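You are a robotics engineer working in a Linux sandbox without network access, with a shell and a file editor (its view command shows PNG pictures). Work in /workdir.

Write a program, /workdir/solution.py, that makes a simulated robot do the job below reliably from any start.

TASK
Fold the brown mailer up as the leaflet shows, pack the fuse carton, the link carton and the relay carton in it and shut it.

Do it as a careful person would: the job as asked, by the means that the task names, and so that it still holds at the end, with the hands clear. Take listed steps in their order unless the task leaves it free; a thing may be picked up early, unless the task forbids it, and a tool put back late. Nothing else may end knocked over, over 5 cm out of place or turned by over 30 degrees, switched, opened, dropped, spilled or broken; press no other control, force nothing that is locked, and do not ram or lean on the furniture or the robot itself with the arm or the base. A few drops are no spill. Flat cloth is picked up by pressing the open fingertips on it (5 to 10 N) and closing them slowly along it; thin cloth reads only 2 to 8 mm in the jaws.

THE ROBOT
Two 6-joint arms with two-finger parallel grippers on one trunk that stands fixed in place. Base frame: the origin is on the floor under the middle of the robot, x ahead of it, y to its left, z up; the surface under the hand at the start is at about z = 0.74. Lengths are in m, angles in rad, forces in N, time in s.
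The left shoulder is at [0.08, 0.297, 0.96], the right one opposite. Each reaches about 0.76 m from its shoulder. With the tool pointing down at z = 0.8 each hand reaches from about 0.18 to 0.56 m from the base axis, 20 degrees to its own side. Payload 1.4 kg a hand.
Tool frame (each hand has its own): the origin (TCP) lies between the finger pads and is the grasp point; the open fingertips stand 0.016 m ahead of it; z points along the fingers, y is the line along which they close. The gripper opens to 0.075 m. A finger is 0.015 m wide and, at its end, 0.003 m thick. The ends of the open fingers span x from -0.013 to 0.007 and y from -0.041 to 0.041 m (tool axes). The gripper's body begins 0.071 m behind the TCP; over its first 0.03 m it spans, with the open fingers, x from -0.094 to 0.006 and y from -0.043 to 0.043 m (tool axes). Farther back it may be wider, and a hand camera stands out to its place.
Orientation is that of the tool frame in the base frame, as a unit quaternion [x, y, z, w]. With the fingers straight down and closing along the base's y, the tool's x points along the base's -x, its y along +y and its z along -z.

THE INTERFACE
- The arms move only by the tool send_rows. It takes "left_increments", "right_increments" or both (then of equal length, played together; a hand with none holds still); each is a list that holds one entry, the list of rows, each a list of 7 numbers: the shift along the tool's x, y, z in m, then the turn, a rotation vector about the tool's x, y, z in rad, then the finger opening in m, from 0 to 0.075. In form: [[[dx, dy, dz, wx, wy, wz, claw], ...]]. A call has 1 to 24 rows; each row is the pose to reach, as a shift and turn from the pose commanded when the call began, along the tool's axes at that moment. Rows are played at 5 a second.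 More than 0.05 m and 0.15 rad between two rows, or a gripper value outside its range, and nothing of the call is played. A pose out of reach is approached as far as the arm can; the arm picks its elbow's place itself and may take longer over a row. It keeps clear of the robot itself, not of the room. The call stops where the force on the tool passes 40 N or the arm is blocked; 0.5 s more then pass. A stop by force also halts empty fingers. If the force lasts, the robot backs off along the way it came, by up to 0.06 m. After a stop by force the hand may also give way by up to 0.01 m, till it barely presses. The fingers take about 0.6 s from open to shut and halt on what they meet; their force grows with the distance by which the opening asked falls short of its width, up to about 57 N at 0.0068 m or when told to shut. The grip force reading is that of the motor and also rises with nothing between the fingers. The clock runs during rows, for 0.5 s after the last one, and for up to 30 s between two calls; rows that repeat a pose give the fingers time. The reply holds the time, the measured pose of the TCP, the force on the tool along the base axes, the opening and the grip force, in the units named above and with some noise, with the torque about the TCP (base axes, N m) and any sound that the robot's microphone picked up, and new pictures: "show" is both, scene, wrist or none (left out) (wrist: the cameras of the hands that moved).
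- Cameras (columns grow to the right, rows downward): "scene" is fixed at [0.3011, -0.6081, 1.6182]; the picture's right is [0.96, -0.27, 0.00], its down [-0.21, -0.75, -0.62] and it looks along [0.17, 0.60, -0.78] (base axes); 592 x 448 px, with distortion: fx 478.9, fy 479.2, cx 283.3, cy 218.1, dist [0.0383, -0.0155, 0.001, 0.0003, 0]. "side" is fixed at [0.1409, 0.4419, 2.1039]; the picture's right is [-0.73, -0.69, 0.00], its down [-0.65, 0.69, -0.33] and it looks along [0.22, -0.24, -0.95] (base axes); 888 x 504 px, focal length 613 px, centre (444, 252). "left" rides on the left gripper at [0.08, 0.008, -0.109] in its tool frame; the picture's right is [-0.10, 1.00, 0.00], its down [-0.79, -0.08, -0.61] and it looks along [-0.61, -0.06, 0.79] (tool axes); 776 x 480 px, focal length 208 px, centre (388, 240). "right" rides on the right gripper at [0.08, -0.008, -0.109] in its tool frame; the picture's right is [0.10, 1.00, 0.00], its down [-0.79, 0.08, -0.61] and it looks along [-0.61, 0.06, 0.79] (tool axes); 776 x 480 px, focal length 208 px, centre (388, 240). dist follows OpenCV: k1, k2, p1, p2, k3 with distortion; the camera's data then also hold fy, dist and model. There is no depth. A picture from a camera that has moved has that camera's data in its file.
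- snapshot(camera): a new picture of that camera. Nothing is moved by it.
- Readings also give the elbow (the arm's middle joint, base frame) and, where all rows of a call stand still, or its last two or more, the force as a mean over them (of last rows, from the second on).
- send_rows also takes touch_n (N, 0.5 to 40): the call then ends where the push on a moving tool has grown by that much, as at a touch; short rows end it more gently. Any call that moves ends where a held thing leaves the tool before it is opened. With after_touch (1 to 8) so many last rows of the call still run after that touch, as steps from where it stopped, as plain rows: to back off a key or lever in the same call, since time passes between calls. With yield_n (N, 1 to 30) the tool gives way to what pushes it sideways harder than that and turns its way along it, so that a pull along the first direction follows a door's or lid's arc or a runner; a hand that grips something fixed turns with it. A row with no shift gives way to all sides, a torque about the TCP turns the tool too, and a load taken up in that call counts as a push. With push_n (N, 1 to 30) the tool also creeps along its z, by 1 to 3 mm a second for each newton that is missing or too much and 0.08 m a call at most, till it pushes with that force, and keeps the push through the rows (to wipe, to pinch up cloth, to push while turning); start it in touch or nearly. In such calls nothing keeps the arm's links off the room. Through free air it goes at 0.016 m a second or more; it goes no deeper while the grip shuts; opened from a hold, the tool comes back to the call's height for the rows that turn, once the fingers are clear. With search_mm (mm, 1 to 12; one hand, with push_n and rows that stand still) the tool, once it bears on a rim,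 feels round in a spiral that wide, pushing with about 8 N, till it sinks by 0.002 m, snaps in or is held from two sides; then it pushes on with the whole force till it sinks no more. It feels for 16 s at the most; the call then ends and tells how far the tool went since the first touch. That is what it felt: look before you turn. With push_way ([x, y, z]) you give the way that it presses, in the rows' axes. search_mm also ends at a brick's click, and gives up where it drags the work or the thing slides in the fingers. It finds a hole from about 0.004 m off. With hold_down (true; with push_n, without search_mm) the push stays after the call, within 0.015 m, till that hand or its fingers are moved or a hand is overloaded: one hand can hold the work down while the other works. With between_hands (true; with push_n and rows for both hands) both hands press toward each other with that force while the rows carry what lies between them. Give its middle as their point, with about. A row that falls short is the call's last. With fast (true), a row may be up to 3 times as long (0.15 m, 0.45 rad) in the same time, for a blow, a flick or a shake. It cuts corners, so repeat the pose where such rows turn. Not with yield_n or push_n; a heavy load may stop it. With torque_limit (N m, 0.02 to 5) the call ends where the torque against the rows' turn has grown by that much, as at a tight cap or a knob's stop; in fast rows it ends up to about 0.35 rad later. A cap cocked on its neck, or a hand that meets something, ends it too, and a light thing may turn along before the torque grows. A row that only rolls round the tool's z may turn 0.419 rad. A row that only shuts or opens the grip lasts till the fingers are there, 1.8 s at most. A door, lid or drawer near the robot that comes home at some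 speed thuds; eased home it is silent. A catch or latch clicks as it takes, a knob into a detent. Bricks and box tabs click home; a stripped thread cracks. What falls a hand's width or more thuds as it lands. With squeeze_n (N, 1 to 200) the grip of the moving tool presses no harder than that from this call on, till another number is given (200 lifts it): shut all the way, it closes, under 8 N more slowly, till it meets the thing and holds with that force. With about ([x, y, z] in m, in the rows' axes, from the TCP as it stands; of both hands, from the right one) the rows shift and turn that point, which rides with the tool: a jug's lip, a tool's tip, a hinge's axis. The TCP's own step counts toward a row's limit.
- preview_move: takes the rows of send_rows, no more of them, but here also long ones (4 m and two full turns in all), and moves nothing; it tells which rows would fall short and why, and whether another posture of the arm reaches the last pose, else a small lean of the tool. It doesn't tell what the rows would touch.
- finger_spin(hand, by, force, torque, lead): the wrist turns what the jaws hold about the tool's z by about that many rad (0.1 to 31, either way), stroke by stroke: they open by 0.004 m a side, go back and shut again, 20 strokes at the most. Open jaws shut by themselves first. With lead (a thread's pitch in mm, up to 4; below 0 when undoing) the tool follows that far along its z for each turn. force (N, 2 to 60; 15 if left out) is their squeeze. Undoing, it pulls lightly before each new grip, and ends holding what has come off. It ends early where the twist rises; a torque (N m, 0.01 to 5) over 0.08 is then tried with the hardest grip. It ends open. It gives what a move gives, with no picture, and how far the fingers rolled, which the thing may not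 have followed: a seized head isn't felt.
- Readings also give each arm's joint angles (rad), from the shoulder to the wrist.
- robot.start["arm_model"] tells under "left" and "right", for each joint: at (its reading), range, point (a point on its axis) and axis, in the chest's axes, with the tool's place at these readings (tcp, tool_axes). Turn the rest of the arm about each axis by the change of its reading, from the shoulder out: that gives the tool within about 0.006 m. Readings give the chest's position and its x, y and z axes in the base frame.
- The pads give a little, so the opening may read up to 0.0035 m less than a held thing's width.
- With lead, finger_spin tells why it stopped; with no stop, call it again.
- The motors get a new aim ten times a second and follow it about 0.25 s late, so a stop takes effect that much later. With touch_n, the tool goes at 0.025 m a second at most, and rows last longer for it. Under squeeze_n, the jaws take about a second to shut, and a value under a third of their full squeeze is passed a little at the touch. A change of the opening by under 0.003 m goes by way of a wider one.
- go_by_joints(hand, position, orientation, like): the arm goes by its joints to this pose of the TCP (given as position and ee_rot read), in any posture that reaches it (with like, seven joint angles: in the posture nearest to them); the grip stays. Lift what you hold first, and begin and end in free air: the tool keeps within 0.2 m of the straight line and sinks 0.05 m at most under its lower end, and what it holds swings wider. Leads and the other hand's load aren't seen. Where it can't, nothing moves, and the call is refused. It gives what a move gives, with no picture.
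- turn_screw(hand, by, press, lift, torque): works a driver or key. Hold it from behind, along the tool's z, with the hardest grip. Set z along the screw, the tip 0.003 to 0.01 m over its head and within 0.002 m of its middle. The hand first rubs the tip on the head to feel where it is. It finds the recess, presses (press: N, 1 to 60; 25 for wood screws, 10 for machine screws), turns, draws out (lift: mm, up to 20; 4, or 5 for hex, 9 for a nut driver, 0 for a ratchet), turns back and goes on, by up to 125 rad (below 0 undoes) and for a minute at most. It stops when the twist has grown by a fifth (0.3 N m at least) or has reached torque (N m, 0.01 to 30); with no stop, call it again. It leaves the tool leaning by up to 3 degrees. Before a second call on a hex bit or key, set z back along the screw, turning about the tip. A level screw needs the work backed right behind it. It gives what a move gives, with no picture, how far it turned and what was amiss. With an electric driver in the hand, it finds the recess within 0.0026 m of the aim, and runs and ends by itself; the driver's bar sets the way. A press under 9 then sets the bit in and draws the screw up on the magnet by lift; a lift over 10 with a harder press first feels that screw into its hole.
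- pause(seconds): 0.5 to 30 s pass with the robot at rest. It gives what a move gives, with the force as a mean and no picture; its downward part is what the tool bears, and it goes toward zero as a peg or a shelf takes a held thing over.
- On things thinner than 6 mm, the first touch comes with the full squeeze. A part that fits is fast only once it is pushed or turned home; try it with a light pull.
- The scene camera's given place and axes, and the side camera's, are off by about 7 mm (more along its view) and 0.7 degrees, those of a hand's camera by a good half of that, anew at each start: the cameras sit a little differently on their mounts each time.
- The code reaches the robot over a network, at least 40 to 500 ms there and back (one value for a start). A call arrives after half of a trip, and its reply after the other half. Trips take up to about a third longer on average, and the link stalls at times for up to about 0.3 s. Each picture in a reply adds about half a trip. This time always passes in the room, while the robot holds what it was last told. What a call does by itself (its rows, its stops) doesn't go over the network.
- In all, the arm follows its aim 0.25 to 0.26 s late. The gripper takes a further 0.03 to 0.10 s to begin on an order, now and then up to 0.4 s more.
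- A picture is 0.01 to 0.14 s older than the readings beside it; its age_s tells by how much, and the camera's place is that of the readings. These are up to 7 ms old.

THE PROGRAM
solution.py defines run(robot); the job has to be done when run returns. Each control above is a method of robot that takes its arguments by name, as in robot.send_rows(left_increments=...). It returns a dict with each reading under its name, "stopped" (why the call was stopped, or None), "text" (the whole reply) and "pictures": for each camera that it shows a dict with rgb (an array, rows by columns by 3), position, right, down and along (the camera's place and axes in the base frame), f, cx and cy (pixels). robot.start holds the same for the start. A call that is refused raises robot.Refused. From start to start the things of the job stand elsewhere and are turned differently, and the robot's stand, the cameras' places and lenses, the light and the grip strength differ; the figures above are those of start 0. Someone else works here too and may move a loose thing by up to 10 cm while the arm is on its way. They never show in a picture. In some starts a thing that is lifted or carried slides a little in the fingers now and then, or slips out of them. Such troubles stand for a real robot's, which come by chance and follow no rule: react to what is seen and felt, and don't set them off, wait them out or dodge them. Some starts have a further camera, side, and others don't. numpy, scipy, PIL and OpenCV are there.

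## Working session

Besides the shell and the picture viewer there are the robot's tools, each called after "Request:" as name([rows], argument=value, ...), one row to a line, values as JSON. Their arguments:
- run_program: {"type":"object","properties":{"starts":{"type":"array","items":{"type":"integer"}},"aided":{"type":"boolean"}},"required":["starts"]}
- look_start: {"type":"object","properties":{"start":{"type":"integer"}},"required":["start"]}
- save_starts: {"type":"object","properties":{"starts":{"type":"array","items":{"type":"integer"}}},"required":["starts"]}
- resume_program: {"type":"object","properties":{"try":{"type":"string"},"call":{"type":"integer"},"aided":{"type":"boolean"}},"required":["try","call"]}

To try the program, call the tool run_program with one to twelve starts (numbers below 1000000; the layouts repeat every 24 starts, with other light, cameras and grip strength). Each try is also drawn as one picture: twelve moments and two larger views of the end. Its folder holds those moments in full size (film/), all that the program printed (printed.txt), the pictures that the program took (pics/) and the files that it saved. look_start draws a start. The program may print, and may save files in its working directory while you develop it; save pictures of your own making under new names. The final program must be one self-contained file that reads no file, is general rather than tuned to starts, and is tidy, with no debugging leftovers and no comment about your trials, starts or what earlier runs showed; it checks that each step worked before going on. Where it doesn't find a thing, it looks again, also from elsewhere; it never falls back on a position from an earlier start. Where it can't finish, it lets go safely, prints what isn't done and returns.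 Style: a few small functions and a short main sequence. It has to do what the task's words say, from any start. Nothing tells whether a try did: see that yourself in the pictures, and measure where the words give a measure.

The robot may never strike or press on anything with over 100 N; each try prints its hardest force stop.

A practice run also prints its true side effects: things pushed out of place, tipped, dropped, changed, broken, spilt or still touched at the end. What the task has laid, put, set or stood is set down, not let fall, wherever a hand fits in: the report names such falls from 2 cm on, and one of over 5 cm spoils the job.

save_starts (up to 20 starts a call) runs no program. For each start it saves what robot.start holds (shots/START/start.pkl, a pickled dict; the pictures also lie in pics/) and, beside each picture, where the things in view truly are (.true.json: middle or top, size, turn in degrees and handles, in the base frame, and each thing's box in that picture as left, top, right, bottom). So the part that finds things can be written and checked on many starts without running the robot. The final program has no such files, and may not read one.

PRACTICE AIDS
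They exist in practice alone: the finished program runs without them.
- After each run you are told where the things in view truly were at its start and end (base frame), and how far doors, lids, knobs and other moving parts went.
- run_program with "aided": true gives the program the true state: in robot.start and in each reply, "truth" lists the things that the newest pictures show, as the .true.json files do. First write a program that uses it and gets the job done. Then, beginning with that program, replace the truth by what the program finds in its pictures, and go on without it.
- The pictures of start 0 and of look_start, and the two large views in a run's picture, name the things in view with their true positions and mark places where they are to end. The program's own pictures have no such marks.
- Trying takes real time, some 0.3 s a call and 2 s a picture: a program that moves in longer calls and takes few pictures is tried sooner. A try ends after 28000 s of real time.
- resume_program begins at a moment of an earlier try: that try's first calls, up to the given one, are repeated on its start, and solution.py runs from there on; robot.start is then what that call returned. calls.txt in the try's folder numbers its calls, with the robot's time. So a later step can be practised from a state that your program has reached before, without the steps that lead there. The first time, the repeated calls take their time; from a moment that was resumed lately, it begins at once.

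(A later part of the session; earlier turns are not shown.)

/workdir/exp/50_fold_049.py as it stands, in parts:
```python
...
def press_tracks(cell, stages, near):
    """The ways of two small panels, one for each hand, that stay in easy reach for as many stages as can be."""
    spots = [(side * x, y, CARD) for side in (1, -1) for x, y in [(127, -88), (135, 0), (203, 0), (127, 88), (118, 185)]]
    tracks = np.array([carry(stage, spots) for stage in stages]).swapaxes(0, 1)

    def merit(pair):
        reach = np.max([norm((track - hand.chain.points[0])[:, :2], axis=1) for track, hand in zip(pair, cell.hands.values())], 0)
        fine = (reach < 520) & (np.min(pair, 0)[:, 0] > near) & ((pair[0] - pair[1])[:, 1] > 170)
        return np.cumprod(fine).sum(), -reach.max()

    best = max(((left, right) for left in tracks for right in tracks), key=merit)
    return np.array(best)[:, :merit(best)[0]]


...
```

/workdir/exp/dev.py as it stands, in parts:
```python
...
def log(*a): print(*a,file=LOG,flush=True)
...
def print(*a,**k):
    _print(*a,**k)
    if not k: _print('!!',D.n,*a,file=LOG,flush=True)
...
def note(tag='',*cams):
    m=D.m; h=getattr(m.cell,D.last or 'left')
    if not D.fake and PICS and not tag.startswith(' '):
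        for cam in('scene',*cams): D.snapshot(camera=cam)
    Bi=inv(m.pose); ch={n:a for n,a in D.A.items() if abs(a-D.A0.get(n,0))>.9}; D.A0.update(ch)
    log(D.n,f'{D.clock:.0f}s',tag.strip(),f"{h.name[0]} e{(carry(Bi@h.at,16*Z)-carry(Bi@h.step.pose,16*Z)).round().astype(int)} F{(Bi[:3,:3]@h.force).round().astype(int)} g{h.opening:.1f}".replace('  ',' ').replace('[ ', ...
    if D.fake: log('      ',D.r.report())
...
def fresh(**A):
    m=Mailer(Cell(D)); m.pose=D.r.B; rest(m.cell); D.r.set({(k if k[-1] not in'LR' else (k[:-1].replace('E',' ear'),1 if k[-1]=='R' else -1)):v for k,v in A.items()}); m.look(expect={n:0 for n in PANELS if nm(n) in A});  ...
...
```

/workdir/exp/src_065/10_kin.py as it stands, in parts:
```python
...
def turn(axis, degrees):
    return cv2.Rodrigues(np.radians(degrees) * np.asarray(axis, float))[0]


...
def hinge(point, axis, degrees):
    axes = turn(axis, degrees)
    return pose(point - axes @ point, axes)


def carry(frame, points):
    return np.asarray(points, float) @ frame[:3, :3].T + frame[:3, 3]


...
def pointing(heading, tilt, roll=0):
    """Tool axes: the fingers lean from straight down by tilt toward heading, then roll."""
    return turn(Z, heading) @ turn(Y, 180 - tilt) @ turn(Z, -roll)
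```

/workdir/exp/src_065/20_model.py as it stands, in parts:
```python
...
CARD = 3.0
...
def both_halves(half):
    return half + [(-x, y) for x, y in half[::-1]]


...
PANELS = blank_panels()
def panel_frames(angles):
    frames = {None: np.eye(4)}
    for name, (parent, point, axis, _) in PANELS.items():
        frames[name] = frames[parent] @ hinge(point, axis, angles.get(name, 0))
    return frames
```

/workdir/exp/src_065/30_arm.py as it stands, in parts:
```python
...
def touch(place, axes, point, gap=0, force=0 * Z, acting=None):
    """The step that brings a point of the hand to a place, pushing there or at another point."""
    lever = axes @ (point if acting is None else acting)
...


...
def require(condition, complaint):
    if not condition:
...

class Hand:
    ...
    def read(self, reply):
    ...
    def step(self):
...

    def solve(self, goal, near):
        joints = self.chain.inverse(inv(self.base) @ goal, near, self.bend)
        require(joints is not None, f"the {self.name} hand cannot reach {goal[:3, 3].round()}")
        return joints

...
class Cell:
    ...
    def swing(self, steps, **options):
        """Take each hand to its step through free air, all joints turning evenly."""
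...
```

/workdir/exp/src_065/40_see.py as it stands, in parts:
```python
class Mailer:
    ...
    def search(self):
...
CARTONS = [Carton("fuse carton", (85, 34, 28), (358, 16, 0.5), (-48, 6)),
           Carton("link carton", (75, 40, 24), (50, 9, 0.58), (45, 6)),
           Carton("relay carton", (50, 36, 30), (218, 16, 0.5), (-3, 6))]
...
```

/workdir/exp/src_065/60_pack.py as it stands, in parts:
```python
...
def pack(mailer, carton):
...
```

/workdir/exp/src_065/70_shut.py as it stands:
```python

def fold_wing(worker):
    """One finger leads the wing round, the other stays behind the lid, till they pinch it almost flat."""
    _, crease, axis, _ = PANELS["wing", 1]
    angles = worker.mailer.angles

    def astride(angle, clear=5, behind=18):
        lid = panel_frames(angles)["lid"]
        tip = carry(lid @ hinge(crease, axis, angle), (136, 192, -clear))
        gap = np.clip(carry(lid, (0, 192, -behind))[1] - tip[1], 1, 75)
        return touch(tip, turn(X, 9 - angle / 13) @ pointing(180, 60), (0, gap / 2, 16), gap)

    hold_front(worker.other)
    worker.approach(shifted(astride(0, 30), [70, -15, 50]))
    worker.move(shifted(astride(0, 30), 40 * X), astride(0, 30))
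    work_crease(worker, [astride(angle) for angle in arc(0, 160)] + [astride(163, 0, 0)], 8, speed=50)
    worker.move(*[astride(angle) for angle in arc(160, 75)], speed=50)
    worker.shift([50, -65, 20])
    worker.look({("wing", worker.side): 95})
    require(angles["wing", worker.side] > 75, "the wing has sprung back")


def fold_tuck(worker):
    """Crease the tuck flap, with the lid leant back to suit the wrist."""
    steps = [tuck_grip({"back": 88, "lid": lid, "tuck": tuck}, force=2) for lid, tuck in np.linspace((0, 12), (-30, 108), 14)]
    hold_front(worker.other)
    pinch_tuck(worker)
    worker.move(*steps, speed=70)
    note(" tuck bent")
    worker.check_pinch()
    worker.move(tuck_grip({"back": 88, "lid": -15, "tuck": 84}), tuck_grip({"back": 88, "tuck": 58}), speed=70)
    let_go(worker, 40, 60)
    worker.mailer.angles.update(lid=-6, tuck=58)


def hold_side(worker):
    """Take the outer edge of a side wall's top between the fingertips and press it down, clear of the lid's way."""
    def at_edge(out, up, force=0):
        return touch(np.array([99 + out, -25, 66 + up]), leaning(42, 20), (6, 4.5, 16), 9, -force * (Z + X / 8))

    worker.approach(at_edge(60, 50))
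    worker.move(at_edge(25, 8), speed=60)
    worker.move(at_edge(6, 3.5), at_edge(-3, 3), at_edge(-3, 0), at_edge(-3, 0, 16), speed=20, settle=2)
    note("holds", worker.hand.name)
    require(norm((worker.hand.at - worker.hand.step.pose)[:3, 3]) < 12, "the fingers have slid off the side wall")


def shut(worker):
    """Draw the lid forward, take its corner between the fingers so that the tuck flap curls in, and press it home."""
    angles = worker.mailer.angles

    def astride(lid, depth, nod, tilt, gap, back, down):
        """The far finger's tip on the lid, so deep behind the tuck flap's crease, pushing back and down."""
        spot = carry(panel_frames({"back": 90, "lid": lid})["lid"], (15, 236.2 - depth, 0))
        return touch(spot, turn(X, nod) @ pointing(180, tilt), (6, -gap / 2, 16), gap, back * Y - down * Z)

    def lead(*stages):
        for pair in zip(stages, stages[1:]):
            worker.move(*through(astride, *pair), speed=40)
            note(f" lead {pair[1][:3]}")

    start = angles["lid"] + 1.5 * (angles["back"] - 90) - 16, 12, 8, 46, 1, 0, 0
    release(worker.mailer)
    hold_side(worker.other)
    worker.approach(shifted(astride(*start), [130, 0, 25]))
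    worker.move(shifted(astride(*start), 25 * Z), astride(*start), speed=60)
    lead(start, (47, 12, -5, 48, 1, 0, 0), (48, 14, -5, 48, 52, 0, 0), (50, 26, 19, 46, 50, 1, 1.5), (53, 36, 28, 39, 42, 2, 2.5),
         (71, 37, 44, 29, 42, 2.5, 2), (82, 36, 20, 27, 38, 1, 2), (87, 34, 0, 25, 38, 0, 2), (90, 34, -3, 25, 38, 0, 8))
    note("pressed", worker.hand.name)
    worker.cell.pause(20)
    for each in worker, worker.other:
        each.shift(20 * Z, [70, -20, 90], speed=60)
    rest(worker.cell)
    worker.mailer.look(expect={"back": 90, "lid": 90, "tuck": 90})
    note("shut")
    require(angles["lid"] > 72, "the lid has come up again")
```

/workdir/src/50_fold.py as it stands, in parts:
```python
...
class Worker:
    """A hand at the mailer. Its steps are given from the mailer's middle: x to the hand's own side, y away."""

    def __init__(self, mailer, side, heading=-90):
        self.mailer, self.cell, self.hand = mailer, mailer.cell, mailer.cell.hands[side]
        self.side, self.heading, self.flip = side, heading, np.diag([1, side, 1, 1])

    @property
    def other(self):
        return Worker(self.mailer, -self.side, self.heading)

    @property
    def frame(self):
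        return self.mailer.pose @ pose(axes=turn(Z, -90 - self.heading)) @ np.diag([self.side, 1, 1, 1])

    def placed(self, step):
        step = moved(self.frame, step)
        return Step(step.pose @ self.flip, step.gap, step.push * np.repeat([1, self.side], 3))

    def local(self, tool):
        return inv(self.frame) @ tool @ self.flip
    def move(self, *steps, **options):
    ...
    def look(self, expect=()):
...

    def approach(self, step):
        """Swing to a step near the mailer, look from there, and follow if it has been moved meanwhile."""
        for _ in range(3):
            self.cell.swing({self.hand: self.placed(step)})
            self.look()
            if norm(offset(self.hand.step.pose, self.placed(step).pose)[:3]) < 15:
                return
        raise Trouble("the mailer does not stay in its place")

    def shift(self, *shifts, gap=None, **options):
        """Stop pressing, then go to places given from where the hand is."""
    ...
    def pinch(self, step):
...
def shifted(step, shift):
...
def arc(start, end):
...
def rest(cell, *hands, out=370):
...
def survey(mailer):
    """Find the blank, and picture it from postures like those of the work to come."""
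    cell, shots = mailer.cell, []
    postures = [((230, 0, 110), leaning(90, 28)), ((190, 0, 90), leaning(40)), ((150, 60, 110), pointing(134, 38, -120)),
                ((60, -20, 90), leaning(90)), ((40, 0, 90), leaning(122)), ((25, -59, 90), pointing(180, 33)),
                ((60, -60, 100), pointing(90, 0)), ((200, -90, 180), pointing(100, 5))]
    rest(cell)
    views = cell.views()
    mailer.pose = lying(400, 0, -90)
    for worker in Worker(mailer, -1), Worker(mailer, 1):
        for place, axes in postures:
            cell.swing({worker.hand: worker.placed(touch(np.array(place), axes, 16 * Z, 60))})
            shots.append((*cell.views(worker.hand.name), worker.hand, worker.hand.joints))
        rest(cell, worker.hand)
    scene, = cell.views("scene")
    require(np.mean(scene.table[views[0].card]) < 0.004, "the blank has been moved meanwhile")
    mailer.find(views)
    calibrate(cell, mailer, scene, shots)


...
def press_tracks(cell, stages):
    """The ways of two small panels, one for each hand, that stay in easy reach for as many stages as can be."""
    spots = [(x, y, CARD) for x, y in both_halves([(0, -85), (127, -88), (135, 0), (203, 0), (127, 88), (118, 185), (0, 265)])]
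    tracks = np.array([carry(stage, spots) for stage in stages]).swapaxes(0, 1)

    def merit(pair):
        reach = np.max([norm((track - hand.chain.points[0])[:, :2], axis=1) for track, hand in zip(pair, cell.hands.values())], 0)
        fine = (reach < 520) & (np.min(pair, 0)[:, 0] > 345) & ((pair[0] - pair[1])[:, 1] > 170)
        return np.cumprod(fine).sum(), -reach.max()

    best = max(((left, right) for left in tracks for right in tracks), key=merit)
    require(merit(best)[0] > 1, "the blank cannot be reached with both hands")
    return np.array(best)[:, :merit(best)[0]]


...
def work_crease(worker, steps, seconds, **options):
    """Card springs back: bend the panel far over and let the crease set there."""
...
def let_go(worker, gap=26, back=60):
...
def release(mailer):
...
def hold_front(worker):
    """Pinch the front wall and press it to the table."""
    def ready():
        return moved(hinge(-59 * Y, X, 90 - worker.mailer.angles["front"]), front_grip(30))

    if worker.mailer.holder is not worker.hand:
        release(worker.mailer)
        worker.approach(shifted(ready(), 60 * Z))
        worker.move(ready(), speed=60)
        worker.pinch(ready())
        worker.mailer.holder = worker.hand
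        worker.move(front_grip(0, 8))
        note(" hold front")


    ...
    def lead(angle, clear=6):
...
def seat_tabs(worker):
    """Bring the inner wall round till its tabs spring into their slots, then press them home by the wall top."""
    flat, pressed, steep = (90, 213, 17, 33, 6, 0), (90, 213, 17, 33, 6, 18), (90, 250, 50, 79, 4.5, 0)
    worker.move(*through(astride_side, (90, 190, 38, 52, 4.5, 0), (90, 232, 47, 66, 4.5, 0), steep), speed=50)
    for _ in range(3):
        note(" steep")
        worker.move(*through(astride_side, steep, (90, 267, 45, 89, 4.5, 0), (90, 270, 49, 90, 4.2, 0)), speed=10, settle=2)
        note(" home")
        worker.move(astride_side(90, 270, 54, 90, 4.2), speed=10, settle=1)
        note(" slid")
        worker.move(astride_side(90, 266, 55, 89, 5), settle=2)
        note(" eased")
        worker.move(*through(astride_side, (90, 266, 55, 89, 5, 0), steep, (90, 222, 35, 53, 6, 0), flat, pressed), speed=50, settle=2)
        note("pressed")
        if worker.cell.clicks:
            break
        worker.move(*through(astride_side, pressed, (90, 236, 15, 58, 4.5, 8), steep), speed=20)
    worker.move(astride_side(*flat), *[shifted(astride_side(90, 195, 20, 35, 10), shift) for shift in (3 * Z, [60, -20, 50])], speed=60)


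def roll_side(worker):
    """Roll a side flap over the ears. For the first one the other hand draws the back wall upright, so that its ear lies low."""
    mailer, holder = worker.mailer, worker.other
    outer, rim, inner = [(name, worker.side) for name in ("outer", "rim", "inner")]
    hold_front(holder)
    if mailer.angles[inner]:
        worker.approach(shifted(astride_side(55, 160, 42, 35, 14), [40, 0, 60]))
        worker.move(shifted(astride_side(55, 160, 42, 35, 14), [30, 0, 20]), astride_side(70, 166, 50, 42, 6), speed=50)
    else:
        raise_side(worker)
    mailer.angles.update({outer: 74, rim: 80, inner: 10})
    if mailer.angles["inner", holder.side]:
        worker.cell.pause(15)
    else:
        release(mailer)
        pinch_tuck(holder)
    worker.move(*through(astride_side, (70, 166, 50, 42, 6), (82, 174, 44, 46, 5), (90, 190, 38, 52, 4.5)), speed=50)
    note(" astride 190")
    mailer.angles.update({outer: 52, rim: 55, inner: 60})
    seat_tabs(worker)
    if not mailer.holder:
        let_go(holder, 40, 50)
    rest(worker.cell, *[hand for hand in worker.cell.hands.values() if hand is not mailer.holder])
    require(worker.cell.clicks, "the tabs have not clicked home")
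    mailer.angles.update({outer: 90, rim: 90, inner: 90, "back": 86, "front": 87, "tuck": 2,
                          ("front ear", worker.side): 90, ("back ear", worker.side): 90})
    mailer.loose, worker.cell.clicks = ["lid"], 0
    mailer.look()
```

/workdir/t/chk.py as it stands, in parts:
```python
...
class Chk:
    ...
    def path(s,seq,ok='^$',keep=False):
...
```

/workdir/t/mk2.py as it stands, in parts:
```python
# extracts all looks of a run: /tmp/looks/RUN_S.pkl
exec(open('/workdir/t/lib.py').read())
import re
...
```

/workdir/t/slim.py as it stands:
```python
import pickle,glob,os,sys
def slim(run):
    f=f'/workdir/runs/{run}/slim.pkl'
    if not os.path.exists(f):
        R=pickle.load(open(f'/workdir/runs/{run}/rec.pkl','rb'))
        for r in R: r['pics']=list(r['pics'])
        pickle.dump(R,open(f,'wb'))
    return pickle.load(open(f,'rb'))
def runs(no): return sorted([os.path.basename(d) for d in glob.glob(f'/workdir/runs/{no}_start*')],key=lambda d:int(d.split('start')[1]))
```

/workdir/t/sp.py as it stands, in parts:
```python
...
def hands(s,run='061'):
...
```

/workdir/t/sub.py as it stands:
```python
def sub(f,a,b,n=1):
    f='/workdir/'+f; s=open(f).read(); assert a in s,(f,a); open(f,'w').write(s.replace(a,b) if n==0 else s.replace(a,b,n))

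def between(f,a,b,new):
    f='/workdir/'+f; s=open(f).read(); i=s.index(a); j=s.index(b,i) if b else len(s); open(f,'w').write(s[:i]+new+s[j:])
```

```bash
cd /workdir; cat > /tmp/a.py <<'E'
import sys,re; sys.path.insert(0,'t')
from slim import *
for r in runs('065'):
    R=slim(r); L=open(f'runs/{r}/log.txt').read()
    st={int(m[1]):m[2] for m in re.finditer(r'^(\d+) == (\w+)',L,re.M)}
    n0=min(n for n,s in st.items() if s=='roll_side'); out=[]; last=0
    for x in R:
        if x['n']<n0: continue
        b=x['A']['back']
        if abs(b-last)>.9: out.append(f"{b:.0f}"); last=b
        if x['n'] in st: out.append('|'+st[x['n']][-4:])
    A=R[-1]['A']; print(r[9:],' '.join(out),[A['back'],A['back ear',1],A['back ear',-1],A['outer',1],A['outer',-1]])
E
python3 /tmp/a.py; ls runs/065_start18 runs/065_start18/film
```

```text
12 69 |side 86 87 86 |side |pack |pack |pack |wing 91 89 |wing 91 90 |tuck 83 |shut 91 [91.2, 89.5, 89.5, 89.6, 89.6]
13 69 |side 87 88 |side |pack |pack |pack |wing 89 |wing |tuck 84 |shut [84.0, 90.0, 89.5, 89.6, 89.6]
14 70 |side 87 88 87 |side |pack |pack |pack |wing 90 |wing 91 90 |tuck 83 |shut 91 [91.2, 89.5, 89.5, 89.6, 89.6]
15 67 |side 85 87 |side |pack |pack |pack |wing 91 89 |wing 91 90 |tuck 83 |shut 91 88 91 84 86 [86.5, 89.5, 89.5, 89.6, 89.6]
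16 70 |side 87 |side |pack |pack |pack |wing 90 |wing |tuck 83 |shut 91 [91.2, 89.5, 89.5, 89.6, 89.6]
17 69 |side 87 88 [88.1, 84.5, 89.5, 0.1, 89.6]
18 69 |side 87 |side |pack |pack |pack |wing 90 |wing 88 |tuck 83 |shut [83.7, 90.0, 89.5, 89.6, 89.6]
19 70 |side 87 88 87 |side |pack |pack |pack |wing 90 |wing |tuck 84 |shut [83.9, 89.5, 89.5, 89.6, 89.6]
20 69 |side 86 88 87 |side |pack |pack |pack |wing 91 89 |wing |tuck 83 |shut [83.7, 89.5, 89.5, 89.6, 89.6]
21 69 |side 87 |side |pack |pack |pack |wing 90 |wing |tuck 83 |shut [83.7, 89.5, 89.5, 89.6, 89.6]
runs/065_start18:
calls.txt
film
film.png
log.txt
pics
printed.txt
rec.pkl
slim.pkl
solution.py
states.pkl

runs/065_start18/film:
00_0s.png
01_294s.png
02_534s.png
03_751s.png
04_857s.png
05_944s.png
06_972s.png
07_1020s.png
08_1091s.png
09_1154s.png
10_1182s.png
11_1217s.png
```

View /workdir/runs/065_start18/film.png

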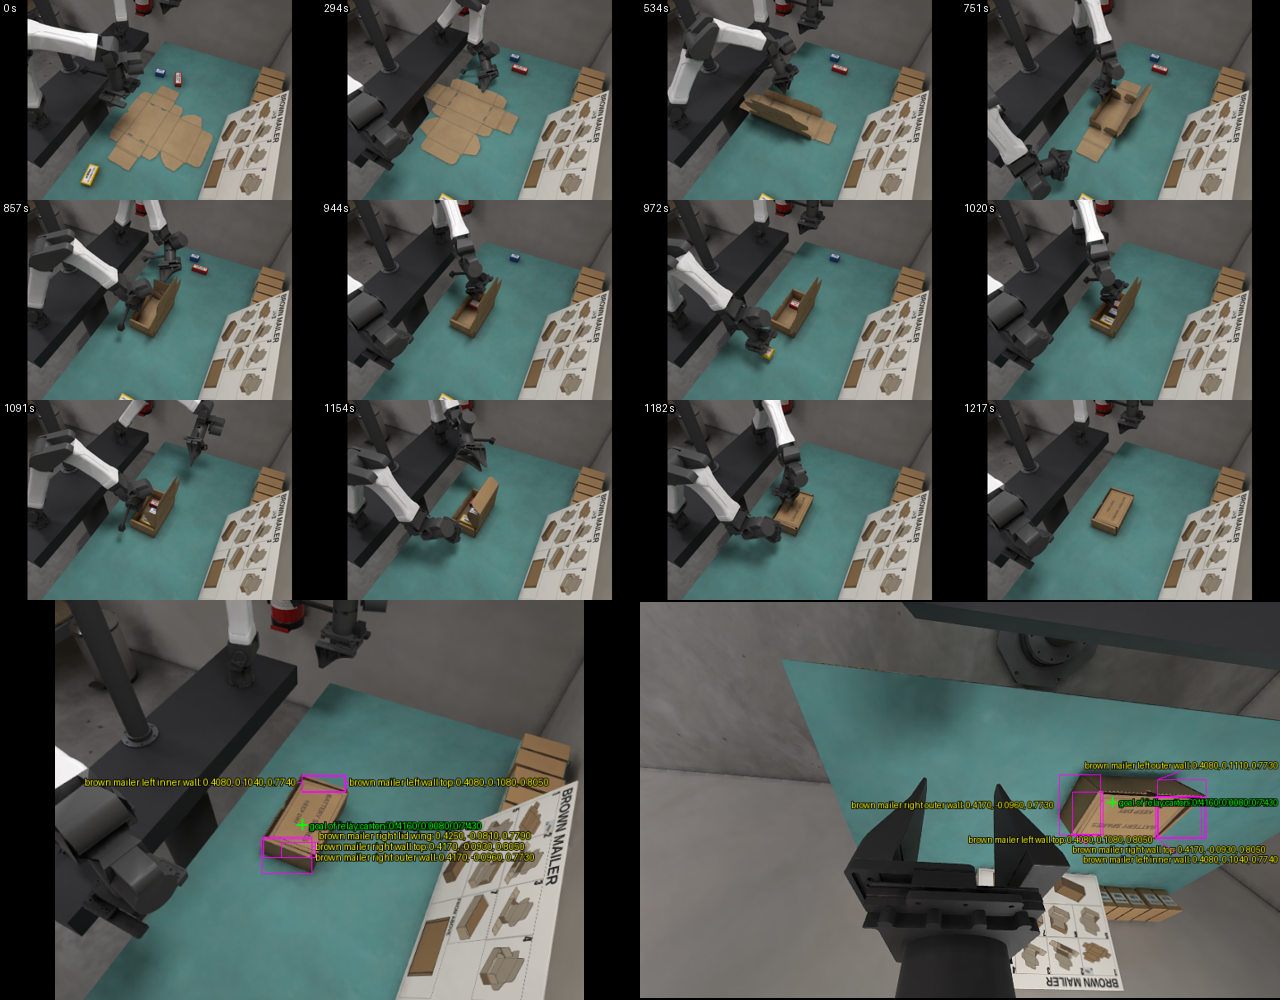

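```bash
cd /workdir; cat > /tmp/a.py <<'E'
import sys,re; sys.path.insert(0,'t')
from slim import *
R=slim('065_start18')
T=[x['r']['truth'] for x in R if x['r'].get('truth')][-1]
for t in T[:9]: print(t)
print([t['name'] for t in T])
E
python3 /tmp/a.py | cut -c1-420
```

```text
{'name': 'brown mailer', 'centre': [0.412, 0.007, 0.741], 'size': [0.206, 0.118, 0.003], 'yaw': -87.0, 'tilt': 0, 'foot_top_z': [0.74, 0.743]}
{'name': 'fuse carton', 'centre': [0.409, 0.061, 0.757], 'size': [0.085, 0.034, 0.028], 'yaw': 3.0, 'tilt': 0, 'foot_top_z': [0.743, 0.771]}
{'name': 'brown mailer inside', 'top': [0.416, 0.008, 0.743], 'size': [0.162, 0.091], 'yaw': -87.0}
{'name': 'link carton', 'centre': [0.414, -0.04, 0.755], 'size': [0.075, 0.04, 0.024], 'yaw': 3.0, 'tilt': 0, 'foot_top_z': [0.743, 0.767]}
{'name': 'relay carton', 'centre': [0.415, 0.012, 0.758], 'size': [0.05, 0.036, 0.03], 'yaw': -177.0, 'tilt': 0, 'foot_top_z': [0.743, 0.773]}
{'name': 'brown mailer left wall top', 'centre': [0.408, 0.108, 0.805], 'moves': 'turns', 'axis': [1.0, 0.05, 0.0], 'pivot': [0.408, 0.111, 0.804], 'now': 83.5, 'shut_open': [90.0, 0.0]}
{'name': 'brown mailer left front ear', 'centre': [0.375, 0.106, 0.772], 'handles': [[0.396, 0.107, 0.768]], 'moves': 'turns', 'axis': [0.0, 0.0, -1.0], 'pivot': [0.349, 0.104, 0.774], 'now': 89.5, 'shut_open': [90.0, 0.0]}
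{'name': 'brown mailer right wall top', 'centre': [0.417, -0.093, 0.805], 'moves': 'turns', 'axis': [-1.0, -0.05, 0.0], 'pivot': [0.417, -0.096, 0.804], 'now': 81.1, 'shut_open': [90.0, 0.0]}
{'name': 'brown mailer left outer wall', 'centre': [0.408, 0.111, 0.773], 'moves': 'turns', 'axis': [1.0, 0.05, 0.0], 'pivot': [0.408, 0.111, 0.741], 'now': 89.6, 'shut_open': [90.0, 0.0]}
['brown mailer', 'fuse carton', 'brown mailer inside', 'link carton', 'relay carton', 'brown mailer left wall top', 'brown mailer left front ear', 'brown mailer right wall top', 'brown mailer left outer wall', 'brown mailer right front ear', 'brown mailer left inner wall', 'brown mailer right outer wall', 'brown mailer left lid wing', 'brown mailer left back ear', 'brown mailer right inner wall', 'brown mailer right 
```

```bash
cd /workdir; cat > /tmp/a.py <<'E'
import sys,re; sys.path.insert(0,'t')
from slim import *
for r in runs('065'):
    R=slim(r); L=open(f'runs/{r}/log.txt').read()
    m=re.search(r'^(\d+) \d+s lead \(48',L,re.M)
    if not m: continue
    n0=int(m[1])
    print(r[9:],' | '.join('%.0f %.0f %.0f w%.1f %.1f'%tuple(x['A'][k] for k in('back','lid','tuck',('wing',-1),('wing',1))) for x in R if n0<=x['n']<=n0+5))
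E
python3 /tmp/a.py; grep -h END runs/065_start1[35]/log.txt | cut -c1-220
```

```text
12 91 42 60 w97.6 96.6 | 91 48 87 w97.6 96.5 | 91 55 106 w97.6 96.5 | 91 69 116 w97.5 96.5 | 91 78 100 w97.5 96.5 | 91 78 100 w97.5 96.5
13 84 45 59 w97.3 95.5 | 84 51 93 w97.3 95.5 | 84 57 116 w97.3 95.5 | 84 75 116 w97.3 95.4 | 84 83 102 w91.4 95.4 | 84 89 90 w91.4 95.4
14 91 43 58 w97.6 97.4 | 91 50 84 w97.6 97.4 | 91 56 106 w97.6 97.4 | 91 69 110 w97.6 97.4 | 91 71 112 w97.6 97.4 | 91 80 99 w97.6 97.4
15 91 43 59 w96.4 94.4 | 91 47 94 w96.4 94.4 | 91 50 123 w95.7 94.4 | 91 66 127 w95.7 94.4 | 88 66 132 w95.7 94.4 | 91 67 138 w95.7 94.4
16 91 45 57 w97.5 96.7 | 91 51 93 w97.5 96.7 | 91 57 116 w97.5 96.7 | 91 74 111 w97.5 96.4 | 91 83 96 w97.4 96.4 | 91 83 96 w97.4 96.4
18 84 44 59 w97.4 97.2 | 84 49 95 w97.4 97.2 | 84 57 116 w97.4 97.2 | 84 79 116 w97.4 97.2 | 84 84 101 w97.4 97.2 | 84 86 102 w97.4 97.2
19 84 42 61 w97.3 97.0 | 84 46 99 w97.3 97.0 | 84 56 116 w97.3 96.8 | 84 77 116 w97.3 96.8 | 84 83 104 w97.3 96.8 | 84 88 90 w97.3 96.8
20 84 43 60 w97.4 97.0 | 84 50 92 w97.4 97.0 | 84 59 111 w97.3 96.7 | 84 76 116 w97.3 96.7 | 84 81 98 w97.3 96.7 | 84 82 96 w97.3 96.7
21 84 42 60 w97.7 96.6 | 84 48 91 w97.7 96.6 | 84 55 109 w97.7 96.6 | 84 54 113 w97.7 96.6 | 84 71 116 w97.7 96.6 | 84 78 99 w97.6 96.6
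END 556 1060s real 1916s (427, 5, -85, 0) {'fuse carton': (431, 58, 757, 4, 0), 'link carton': (437, -41, 755, 5, 0), 'relay carton': (435, 12, 758, -174, 0)} frontER=90 front=90 outerR=90 rimR=86 frontEL=90 innerR=93 ri
END 686 1298s real 2295s (411, 6, -85, 0) {'fuse carton': (410, 59, 757, 5, 0), 'link carton': (412, -41, 755, 6, 0), 'relay carton': (413, 12, 758, -175, 0)} frontEL=90 rimR=81 outerR=90 frontER=90 innerR=98 outerL=90 f
```

```bash
cd /workdir; for s in 12 13 14 15 16 18 19 20 21; do echo -n "$s: "; grep -A14 "== fold_wing" runs/065_start$s/log.txt | grep " over " | sed -E 's/.*over (.) (e\[[^]]*\]).* g([0-9.]+).*(wing[LR]=[0-9]+).*/\1 \2 g\3 \4;/' | cut -c1-40 | tr '\n' ' '; echo; done
```

```text
12: r e[10 8 0] g16.1 wingR=16; r e[2 0 -1] g16.1 wingR=163; l e[-8 11 -2] g15.3 wingL=20; l e[-2 0 -1] g16.1 wingL=164; 
13: r e[1 -2 -1] g16.2 wingR=162; l e[-4 -3 -4] g15.9 wingL=164; 
14: r e[1 -2 -1] g15.9 wingR=165; l e[-11 12 -2] g15.4 wingL=23; l e[-2 -1 -1] g15.8 wingL=164; 
15: r e[11 9 -6] g15.7 wingR=23; r e[4 -1 -4] g15.6 wingR=163; l e[-9 10 -2] g15.7 wingL=18; l e[-2 -2 -2] g16.2 wingL=162; 
16: r e[2 -3 -4] g15.9 wingR=163; l e[-3 0 -2] g16.1 wingL=164; 
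18: r e[1 -3 -1] g15.5 wingR=165; l e[-2 -1 -2] g15.7 wingL=164; 
19: r e[5 -3 -4] g15.2 wingR=164; l e[-2 0 1] g15.9 wingL=164; 
20: r e[10 11 -4] g15.6 wingR=22; r e[2 -1 -3] g16.3 wingR=163; l e[-3 0 -2] g15.7 wingL=164; 
21: r e[1 -3 -3] g15.1 wingR=163; l e[-1 -1 -1] g15.9 wingL=164; 
```

```bash
cd /workdir
cat > /tmp/e.py <<'E'
import sys; sys.path.insert(0,'/workdir/t')
from sub import *
sub('src/30_arm.py','''    def solve(self, goal, near):''','''    @property
    def lag(self):
        """How far the hand is held off the place where it should be."""
        return norm((self.at - self.step.pose)[:3, 3])

    def solve(self, goal, near):''')
sub('src/50_fold.py','''    def approach(self, step):''','''    def look_down(self, expect):
        """Look from above the mailer, where panels that stand out from it show against the table."""
        self.cell.swing({self.hand: self.placed(touch(np.array([50, -40, 235]), pointing(110, 15), 16 * Z))})
        self.look(expect)

    def approach(self, step):''')
sub('src/50_fold.py','[(0, -85), (127, -88),','[(127, -88),')
between('src/70_shut.py','def fold_wing','def fold_tuck','''def on_wing(angles, angle, spot):
    _, crease, axis, _ = PANELS["wing", 1]
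    return carry(panel_frames(angles)["lid"] @ hinge(crease, axis, angle), spot)


def break_wing(worker):
    """A push on the wing would only bend the lid: pinch the wing and twist it till its crease gives."""
    def pinched(angle, gap=0, angles={"back": 90}):
        return touch(on_wing(angles, angle, (119, 192, CARD / 2)), pointing(174 - angle, 58), 16 * Z, gap)

    ready = pinched(0, 60, worker.mailer.angles)
    worker.move(shifted(ready, 55 * X), ready, pinched(0, 30), speed=60)
    worker.pinch(pinched(0))
    worker.move(*[pinched(angle) for angle in arc(0, 45)], speed=60)
    note(" twisted")
    worker.move(pinched(30), pinched(15), speed=60)
    let_go(worker, 30, 65)


def fold_wing(worker):
    """One finger leads the wing round, the other stays behind the lid, till they pinch it almost flat."""
    angles, wing = worker.mailer.angles, ("wing", worker.side)

    def astride(angle, clear=5, behind=18):
        tip = on_wing(angles, angle, (136, 192, -clear))
        gap = np.clip(on_wing(angles, 0, (0, 192, -behind))[1] - tip[1], 1, 75)
        return touch(tip, turn(X, 9 - angle / 13) @ pointing(180, 60), (0, gap / 2, 16), gap)

    hold_front(worker.other)
    worker.approach(shifted(astride(0, 30), [70, -25, 50]))
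    if angles[wing] < 12:
        break_wing(worker)
    worker.move(shifted(astride(0, 30), 40 * X), astride(0, 30))
    work_crease(worker, [astride(angle) for angle in arc(0, 160)] + [astride(164, 0, 0)], 10, speed=50)
    worker.move(*[astride(angle) for angle in arc(160, 75)], speed=50)
    worker.shift([50, -65, 20])
    worker.look_down({wing: 97})
    require(angles[wing] > 75, "the wing has sprung back")


''')
sub('src/70_shut.py','norm((worker.hand.at - worker.hand.step.pose)[:3, 3]) < 12','worker.hand.lag < 12')
sub('src/70_shut.py','''def shut(worker):''','''def square_back(worker):
    """Draw the back wall upright, so that the shut lid reaches the front wall."""
    def behind(clear, force=0):
        return touch(np.array([-10, 63 + clear, 54]), turn(X, -8) @ pointing(180, 25), 16 * Z, 0, -force * Y)

    worker.move(shifted(behind(20), 35 * Z), behind(20), speed=60)
    worker.move(behind(4), behind(0, 9), speed=20, settle=3)
    note(" squared")
    worker.move(behind(10), speed=40)


def shut(worker):''')
sub('src/70_shut.py','''(82, 36, 20, 27, 38, 1, 2), (87, 34, 0, 25, 38, 0, 2), (90, 34, -3, 25, 38, 0, 8))
''','''tucked)
    require(worker.hand.lag < 10, "the tuck flap has caught on something")
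    lead(tucked, (87, 34, 0, 25, 38, 0, 2), (90, 34, -3, 25, 38, -1, 8))
''')
sub('src/70_shut.py','''    release(worker.mailer)
    hold_side''','''    tucked = 82, 36, 20, 27, 38, 1, 2
    release(worker.mailer)
    hold_side''')
sub('src/70_shut.py','''    for each in worker, worker.other:
        each.shift(20 * Z, [70, -20, 90], speed=60)
''','''    worker.shift(25 * Z, speed=60)
    square_back(worker)
    for each in worker, worker.other:
        each.shift(30 * Z, [70, -20, 90], speed=60)
''')
sub('src/50_fold.py','(90, 213, 17, 33, 6, 18)','(90, 213, 17, 33, 6, 25)')
sub('src/50_fold.py','''    rest(worker.cell, *[hand for hand in worker.cell.hands.values() if hand is not mailer.holder])
    require(worker.cell.clicks, "the tabs have not clicked home")
    mailer.angles.update({outer: 90, rim: 90, inner: 90, "back": 86, "front": 87, "tuck": 2,
                          ("front ear", worker.side): 90, ("back ear", worker.side): 90})
    mailer.loose, worker.cell.clicks = ["lid"], 0
    mailer.look()
''','''        rest(worker.cell, holder.hand)
    mailer.loose = ["lid"]
    mailer.angles.update({"back": 86, "front": 87, "tuck": 2, ("front ear", worker.side): 90, ("back ear", worker.side): 90})
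    worker.look_down(rolled)
    require(worker.cell.clicks or mailer.angles[outer] > 82, "the tabs have not gone home")
    mailer.angles.update(rolled)
    worker.cell.clicks = 0
    rest(worker.cell, worker.hand)
''')
sub('src/50_fold.py','''    hold_front(holder)
    if mailer.angles[inner]:''','''    rolled = dict.fromkeys((outer, rim, inner), 90)
    hold_front(holder)
    if mailer.angles[inner]:''')
E
python3 /tmp/e.py
cat > exp/f2.py <<'E'
def go():
    m=fresh(front=87,back=87,lid=-3,tuck=2,frontEL=90,frontER=90,backEL=90,backER=90,outerL=90,outerR=90,rimL=90,rimR=90,innerL=90,innerR=90); L,R=Worker(m,-1),Worker(m,1)
    note('x')
    if os.environ.get('P'):
        for c in CARTONS: pack(m,c)
    for w in R,L: fold_wing(w); note(' wing')
    fold_tuck(L); shut(L)
E
KS=.7 MU=.6 N=70 ./f.sh exp/f2.py 22 425 0 -90
```

```text
dry run ok
2 3s x l e[0 0 0] F[0 0 0] g60.0 (425, 0, -90, 0) front=87 back=86 lid=-3 tuck=2 frontER=90 backER=90 outerR=90 rimR=90 innerR=90 frontEL=90 backEL=90 outerL=90 rimL=90 i
7 10s hold front l e[0 0 0] F[1 0 8] g3.2  front=90
       Lf/front:64N
12 20s twisted r e[-2 -1 0] F[-1 1 -1] g3.1 (428, 1, -90, 0) back=91 lid=-2 wingR=50
       Rf/wingR:108N Lf/front:61N
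14 24s left r e[0 0 0] F[-1 0 0] g30.0  back=86 lid=-3 wingR=22
       Rf/wingR:79N Lf/front:60N
18 32s over r e[1 -2 -1] F[1 0 0] g15.2 (426, 4, -89, 0) back=87 lid=-2 wingR=164
       RF/lid:4N RF/tuck:1N Rf/wingR:3N Rf/lid:0N Rf/tuck:0N Lf/front:63N RF/wingR:1
22 41s wing r e[0 0 0] F[0 0 0] g-4.0 (426, 4, -90, 0) lid=-3 wingR=95
       Rf/wingR:3N RF/tuck:1N Lf/front:60N Rf/tuck:2 RF/lid:1N Rf/lid:3 RF/wingR:5
23 43s left l e[0 0 0] F[1 0 0] g26.0  front=87
       Lf/front:1N
29 53s hold front r e[0 0 0] F[0 -1 8] g3.2  front=90
       Rf/front:59N
34 63s twisted l e[2 -1 0] F[1 1 -1] g3.1 (428, 3, -90, 0) back=91 lid=-2 wingL=50
       Lf/wingL:78N Rf/front:61N
36 67s left l e[0 0 0] F[1 0 0] g30.0 (429, 2, -90, 0) back=86 lid=-3 wingL=22
       Lf/wingL:61N Rf/front:60N
40 75s over l e[-4 2 -1] F[-3 0 1] g15.2 (434, -5, -91, 0) front=89 back=89 wingL=160
       Lf/wingL:5N LF/tuck:10N Lf/tuck:2N Lf/lid:5N Rf/front:76N LF/lid:5 LF/wingL:8
44 84s wing l e[0 0 0] F[0 0 0] g-4.0 (432, -2, -90, 0) back=86 wingL=93
       LF/tuck:1N Rf/front:63N Lf/wingL:2N Lf/tuck:0 Lf/lid:1N LF/lid:4 LF/wingL:8
49 92s upright l e[0 -2 0] F[0 0 5] g3.1 (431, -2, -90, 0) back=91 tuck=5
       Rf/front:72N Lf/tuck:60N
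50 95s tuck bent l e[1 0 3] F[-2 -3 4] g3.1 (432, -2, -91, 1) back=83 lid=-20 tuck=105
       Rf/front:61N Lf/tuck:64N Lf/wingL:1
52 99s left l e[0 0 0] F[1 0 0] g40.0 (428, -3, -90, 0) back=87 lid=-3 tuck=62
       Rf/front:68N Lf/tuck:60N Lf/wingL:3 Rm5/tuck:6
53 101s left r e[0 0 0] F[-1 0 0] g26.0  front=87
       Rf/front:0N Rm5/tuck:7
58 111s holds r e[0 0 0] F[2 0 16] g9.7 (428, -1, -90, 0) rimR=91
       Rf/rimR:18N Rf/outerR:2N Rf/innerR:1 RF/tuck:3 Rf/front_earR:3
62 121s lead (47, 12, -5) l e[0 1 1] F[0 1 0] g1.0 (422, 2, -87, 0) back=91 lid=44
       Rf/rimR:16N Lf/lid:4N Rf/outerR:5N Lf/tuck:0N Rf/innerR:1 Rf/front_earR:3 Rf/wingR:8 LF/tuck:8
63 123s lead (48, 14, -5) l e[0 1 1] F[0 1 0] g52.0 (421, 2, -87, 0) 
       Rf/rimR:15N Lf/tuck:2N Lf/lid:1N Rf/outerR:0 Rf/innerR:2 Rf/front_earR:3 Rf/wingR:7
64 124s lead (50, 26, 19) l e[0 -3 -1] F[1 0 1] g50.1  back=84 lid=60 tuck=86
       Rf/rimR:15N Lf/tuck:2N Lf/lid:1N Rf/outerR:0 Rf/innerR:2 Rf/front_earR:3 Rf/wingR:7
65 126s lead (53, 36, 28) l e[0 -5 -4] F[0 -3 2] g42.2  lid=64 tuck=112
       Rf/rimR:15N Lf/tuck:3N Lf/lid:4N Rf/outerR:0 Rf/innerR:2 Rf/front_earR:3 Rf/wingR:7
66 127s lead (71, 37, 44) l e[0 -4 -4] F[0 -3 1] g42.2 (422, 2, -87, 0) lid=81
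       Rf/rimR:15N Lf/tuck:3N Lf/lid:2N Rf/outerR:0 Lf/front:0 Rf/innerR:2 Rf/front_earR:3 Rf/wingR:5
67 128s lead (82, 36, 20) l e[0 -1 0] F[0 -2 2] g38.7  lid=88 tuck=100
       Lf/tuck:6N Rf/rimR:15N Lf/lid:7N Rf/outerR:0 Rf/innerR:2 Lf/front:2 Rf/front_earR:3 Rf/wingR:4 Rf/lid:7
68 130s lead (87, 34, 0) l e[0 -2 -1] F[0 -1 1] g38.0  front=84 back=90 tuck=90
       Rf/rimR:15N Lf/tuck:7N Lf/lid:7N Rf/outerR:0 Rf/innerR:2 Rf/wingR:3 Rf/front_earR:3 Rf/lid:4 Lf/front:5
69 131s lead (90, 34, -3) l e[-2 -5 -2] F[0 0 7] g38.0 (421, 3, -87, 0) front=87 back=91 lid=91 tuck=89
       Rf/rimR:15N Lf/lid:9N Rf/outerR:0 Lf/front:1 Lf/tuck:1 Rf/innerR:2 Rf/front_earR:3 Rf/wingR:4 Rf/lid:4
69 131s pressed l e[-2 -5 -2] F[0 0 7] g38.0  
TROUBLE the left hand cannot reach [501.  -1. 844.]
END 71 133s real 16s (421, 3, -87, 0) {'fuse carton': (530, 385, 740, 0, 0), 'link carton': (530, -385, 740, 0, 0), 'relay carton': (470, 462, 740, 0, 0)} front=87 back=9
!! 71 dry run ok
```

```bash
cd /workdir; cat > /tmp/e.py <<'E'
import sys; sys.path.insert(0,'/workdir/t')
from sub import *
sub('src/70_shut.py','behind=18','behind=26')
sub('src/70_shut.py','turn(X, -8) @ pointing(180, 25)','pointing(180, 33)')
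E
python3 /tmp/e.py; (KS=.7 MU=.6 N=90 ./f.sh exp/f2.py 22 425 0 -90 | grep -A1 -E "over|wing |squared|shut|TROUB|END" ) ; NZ=1.2 python3 t/ghost.py 3 | cut -c1-150
```

```text
18 32s over r e[1 -2 0] F[1 0 0] g15.2 (427, 4, -89, 0) back=87 lid=-2 wingR=164
       Rf/wingR:3N RF/lid:3N Rf/lid:1N Lf/front:63N Rf/tuck:0N RF/tuck:1N RF/wingR:1
22 41s wing r e[0 0 0] F[0 0 0] g-4.0 (426, 4, -90, 0) back=86 lid=-3 wingR=95
       Rf/wingR:2N Lf/front:63N RF/tuck:1N Rf/tuck:3 Rf/lid:5 RF/lid:1N RF/wingR:8
--
40 75s over l e[-1 -1 -1] F[-1 0 0] g15.2 (432, 0, -90, 0) back=88 wingL=163
       LF/lid:0N Lf/lid:3N Lf/tuck:0N Lf/wingL:3N LF/tuck:1N Rf/front:63N LF/wingL:1
44 84s wing l e[0 0 0] F[0 0 0] g-4.0 (431, -1, -90, 0) back=86 wingL=95
       Rf/front:64N Lf/wingL:3N LF/tuck:0 Lf/tuck:0N LF/lid:1N Lf/lid:0N LF/wingL:7
--
73 138s squared l e[-6 -14 -2] F[-4 5 3] g-4.3 (414, 8, -82, 0) 
       Rf/rimR:15N Lf/lid:9N Lf/back:9N Rf/outerR:0 Rf/innerR:2 Lf/front:2 Rf/front_earR:3 Lf/tuck:6 Rf/wingR:7 Rf/lid:7
78 149s shut l e[0 0 0] F[0 0 0] g60.0 (413, 8, -81, 0) rimR=90
       Rf/rimR:15N Lf/back:7N Rf/outerR:1 Lf/lid:2 Rf/innerR:2 Rf/front_earR:4 Rf/wingR:7 Rf/lid:7
END 78 149s real 18s (413, 8, -81, 0) {'fuse carton': (530, 385, 740, 0, 0), 'link carton': (530, -385, 740, 0, 0), 'relay carton': (470, 462, 740, 0, 0)} front=86 back=9
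!! 78 dry run ok
42 jobs
JUMP fold_wing:35 1 -17.4 1 l [434.  -8. -97.]
JUMP raise_front:252>take_edge:215>span:197 6 -26.2 8 l [ 479.   41. -167.]
JUMP raise_front:252>take_edge:215>span:202 6 -31.1 11 l [ 484.   46. -172.]
JUMP raise_front:254 6 -31.1 10 l [ 471.   44. -168.]
JUMP raise_front:255 6 -84.6 11 l [ 483.   45. -173.]
MISS raise_front:252>take_edge:215>span:197 15 -19.9 5 l J4 [ 485.   42. -167.]
MISS raise_front:252>take_edge:215>span:200 6 -11.0 5 l J4 [ 485.   42. -167.]
MISS raise_front:252>take_edge:215>span:201 2 -0.3 11 l J4 [ 486.   46. -172.]
MISS raise_front:254 5 -8.6 5 l J4 [ 486.   41. -167.]
MISS raise_front:255 5 -22.9 11 l J4 [ 483.   45. -173.]
MISS shut:106>square_back:73 1 -1.1 1 l J4 [432.  -9. -97.]
ROW raise_front:255 1 -3.1 11 l [ 483.   45. -173.]
TROUBLE line_up 13 0.0 1 the blank cannot be reached with both hands [460.  20. 173.]
beam park:78>pick:55 1 19.0 11 r [ 479.   99. -147.]
beam park:78>pick:56 3 16.2 11 r [ 479.   99. -147.]
beam park:78>pick:58 3 16.2 11 r [ 479.   99. -147.]
beam park:78>pick:59 1 22.4 11 r [ 479.   99. -147.]
drags line_up 42 -5.0 
limit fold_wing:32 4 0.0 1 l [433.  -7. -97.] J4
limit fold_wing:34>break_wing:14 1 3.9 1 l [434.  -8. -97.] J4
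limit line_up:167>rest:84 1 3.5 0 r [425.  19. 155.] J4
limit line_up:168>drag:148 1 3.8 0 r [369. -23. -34.] J4
limit line_up:168>drag:151 4 2.2 0 r [361. -16. -54.] J4
limit park:78>pick:52 2 0.6 0 r [ 455. -161.  -51.] J6
limit park:78>pick:55 2 0.6 0 r [ 455. -161.  -51.] J6
limit park:78>pick:56 2 0.6 0 r [ 455. -161.  -51.] J6
limit park:78>pick:58 2 0.6 0 r [ 455. -161.  -51.] J6
limit park:78>pick:59 2 0.6 0 r [ 455. -161.  -51.] J6
limit raise_back:280 1 0.0 6 l [409.  57.   5.] J4
limit raise_back:281 1 0.0 6 l [409.  57.   5.] J4
limit raise_front:252>take_edge:215>span:197 32 0.0 0 r [407. -36.   1.] J4
limit raise_front:252>take_edge:215>span:200 16 0.0 10 l [ 471.   43. -167.] J4
limit raise_front:252>take_edge:215>span:201 13 0.0 10 l [ 473.   43. -167.] J4
limit raise_front:254 4 0.0 10 l [ 471.   44. -168.] J4
limit raise_front:255 5 0.0 10 l [ 471.   44. -168.] J4
limit roll_side:434>let_go:237 3 0.0 1 l [430.  -2. -97.] J4
limit roll_side:435>rest:84 1 0.8 1 l [430.  -2. -97.] J4
limit shut:97 1 2.3 1 l [433.  -9. -97.] J4
table roll_side:422>raise_side:371 42 13.5 0 r [419.   7. -85.]
```

```bash
cd /workdir; cat > /tmp/e.py <<'E'
import sys; sys.path.insert(0,'/workdir/t')
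from sub import *
between('src/50_fold.py','def press_tracks','def drag','''def press_tracks(cell, stages):
    """The ways of two small panels, one for each hand, that stay in easy reach for as many stages as can be."""
    small, front = both_halves([(127, -88), (135, 0), (203, 0), (127, 88), (118, 185), (0, 265)]), (0, -85)

    def tracks(spots):
        pair = np.array([[carry(stage, (*spot, CARD)) for stage in stages] for spot in spots])
        reach = np.max([norm((track - hand.chain.points[0])[:, :2], axis=1) for track, hand in zip(pair, cell.hands.values())], 0)
        count = np.cumprod((reach < 520) & (np.min(pair, 0)[:, 0] > 345) & ((pair[0] - pair[1])[:, 1] > 170)).sum()
        return ((count - 1) / (3 if front in spots else 1), -reach.max()), pair[:, :count]

    _, best = max(map(tracks, product([*small, front], repeat=2)), key=lambda rated: rated[0])
    require(best.shape[1] > 1, "the blank cannot be reached with both hands")
    return best


''')
E
python3 /tmp/e.py; NZ=1.2 python3 t/ghost.py 4 | cut -c1-150 | grep -v ^limit; for s in 14 20; do grep -A28 "== line_up" runs/065_start$s/log.txt | grep -E "drag|==" | cut -c1-110; done
```

```text
56 jobs
JUMP fold_wing:35 1 -17.4 1 l [434.  -8. -97.]
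JUMP raise_front:252>take_edge:215>span:197 3 -17.2 1 l [417.  33. 172.]
JUMP raise_front:254 2 -21.1 8 l [ 406.   22. -174.]
JUMP raise_front:255 2 -21.1 8 l [ 406.   22. -174.]
JUMP shut:106>square_back:73 1 -17.3 1 l [435.  -8. -95.]
MISS raise_front:252>take_edge:215>span:197 11 -9.8 18 l J4 [ 409.   28. -175.]
MISS shut:106>square_back:73 2 -1.1 1 l J4 [432.  -9. -97.]
beam park:78>pick:55 2 19.0 9 r [ 479.   99. -147.]
beam park:78>pick:56 4 16.2 9 r [ 479.   99. -147.]
beam park:78>pick:58 4 16.2 9 r [ 479.   99. -147.]
beam park:78>pick:59 2 22.4 9 r [ 479.   99. -147.]
drags line_up 56 -6.0 
table roll_side:422>raise_side:371 56 13.5 1 l [434.  -3. -91.]
111 == line_up  -1 145s
120 163s drag 12 aimed [361.  22.] -140 l e[-1 -1 -1] F[1 -1 -1] g0.0 (390, 34, -141, 0) 
129 181s drag 9 aimed [408.  40.] 178 l e[-1 -1 0] F[0 0 -2] g0.0 (384, 39, -168, 0) 
138 196s drag 12 aimed [415.  36.] 166 l e[1 0 -1] F[0 0 -2] g0.0 (379, 44, -178, 0) 
147 210s drag 12 aimed [415.  36.] 167 l e[1 0 -1] F[0 0 -2] g0.0 (380, 44, -180, 0) 
155 224s drag 12 aimed [415.  36.] 167 l e[1 0 -1] F[4 -1 -1] g0.0 (380, 43, 178, 0) 
163 235s drag 12 aimed [415.  36.] 167 l e[0 0 -1] F[0 -1 -1] g0.0 (384, 42, 177, 0) 
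171 246s drag 12 aimed [415.  36.] 167 l e[2 1 -1] F[1 0 -1] g0.0 (388, 41, 175, 0) 
179 257s drag 12 aimed [414.  36.] 167 l e[0 0 -1] F[0 0 -1] g0.0 (391, 40, 174, 0) 
184 == raise_front  -1 263s
217 == raise_back  1 372s
111 == line_up  1 148s
120 169s drag 12 aimed [359.  -7.] -52 l e[-1 -1 -1] F[0 -1 -2] g0.0 (374, -44, -53, 0) 
128 182s drag 5 aimed [387. -47.] -27 l e[0 1 -3] F[0 1 -2] g0.0 (379, -52, -37, 0) 
137 198s drag 9 aimed [406. -43.] 2 l e[-1 -1 -1] F[1 0 -1] g0.0 (376, -48, -12, 0) 
146 213s drag 12 aimed [416. -36.] 14 l e[-2 0 0] F[4 0 -1] g0.0 (373, -50, -4, 0) 
155 227s drag 12 aimed [416. -36.] 14 l e[-2 0 -1] F[-1 1 -2] g0.0 (372, -48, -2, 0) 
164 241s drag 12 aimed [416. -36.] 13 l e[0 0 0] F[0 -1 -1] g0.0 (373, -47, 0, 0) 
173 254s drag 12 aimed [416. -36.] 13 l e[0 0 0] F[-1 0 -2] g0.0 (374, -46, 1, 0) 
182 268s drag 12 aimed [416. -36.] 13 l e[-1 -1 0] F[-1 2 -1] g0.0 (376, -46, 1, 0) 
190 281s drag 12 aimed [416. -36.] 13 l e[-2 1 -1] F[0 0 -1] g0.0 (378, -46, 2, 0) 
210 309s drag 12 aimed [416. -36.] 13 l e[-2 -1 -1] F[0 1 -2] g0.0 (380, -45, 3, 0) 
218 320s drag 12 aimed [415. -36.] 13 l e[-1 -1 -2] F[1 0 -2] g0.0 (383, -44, 4, 0) 
226 331s drag 12 aimed [415. -36.] 13 l e[0 1 -2] F[0 0 -1] g0.0 (385, -44, 4, 0) 
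234 342s drag 12 aimed [415. -36.] 13 l e[0 -1 -1] F[2 -1 -2] g0.0 (387, -44, 5, 0) 
```

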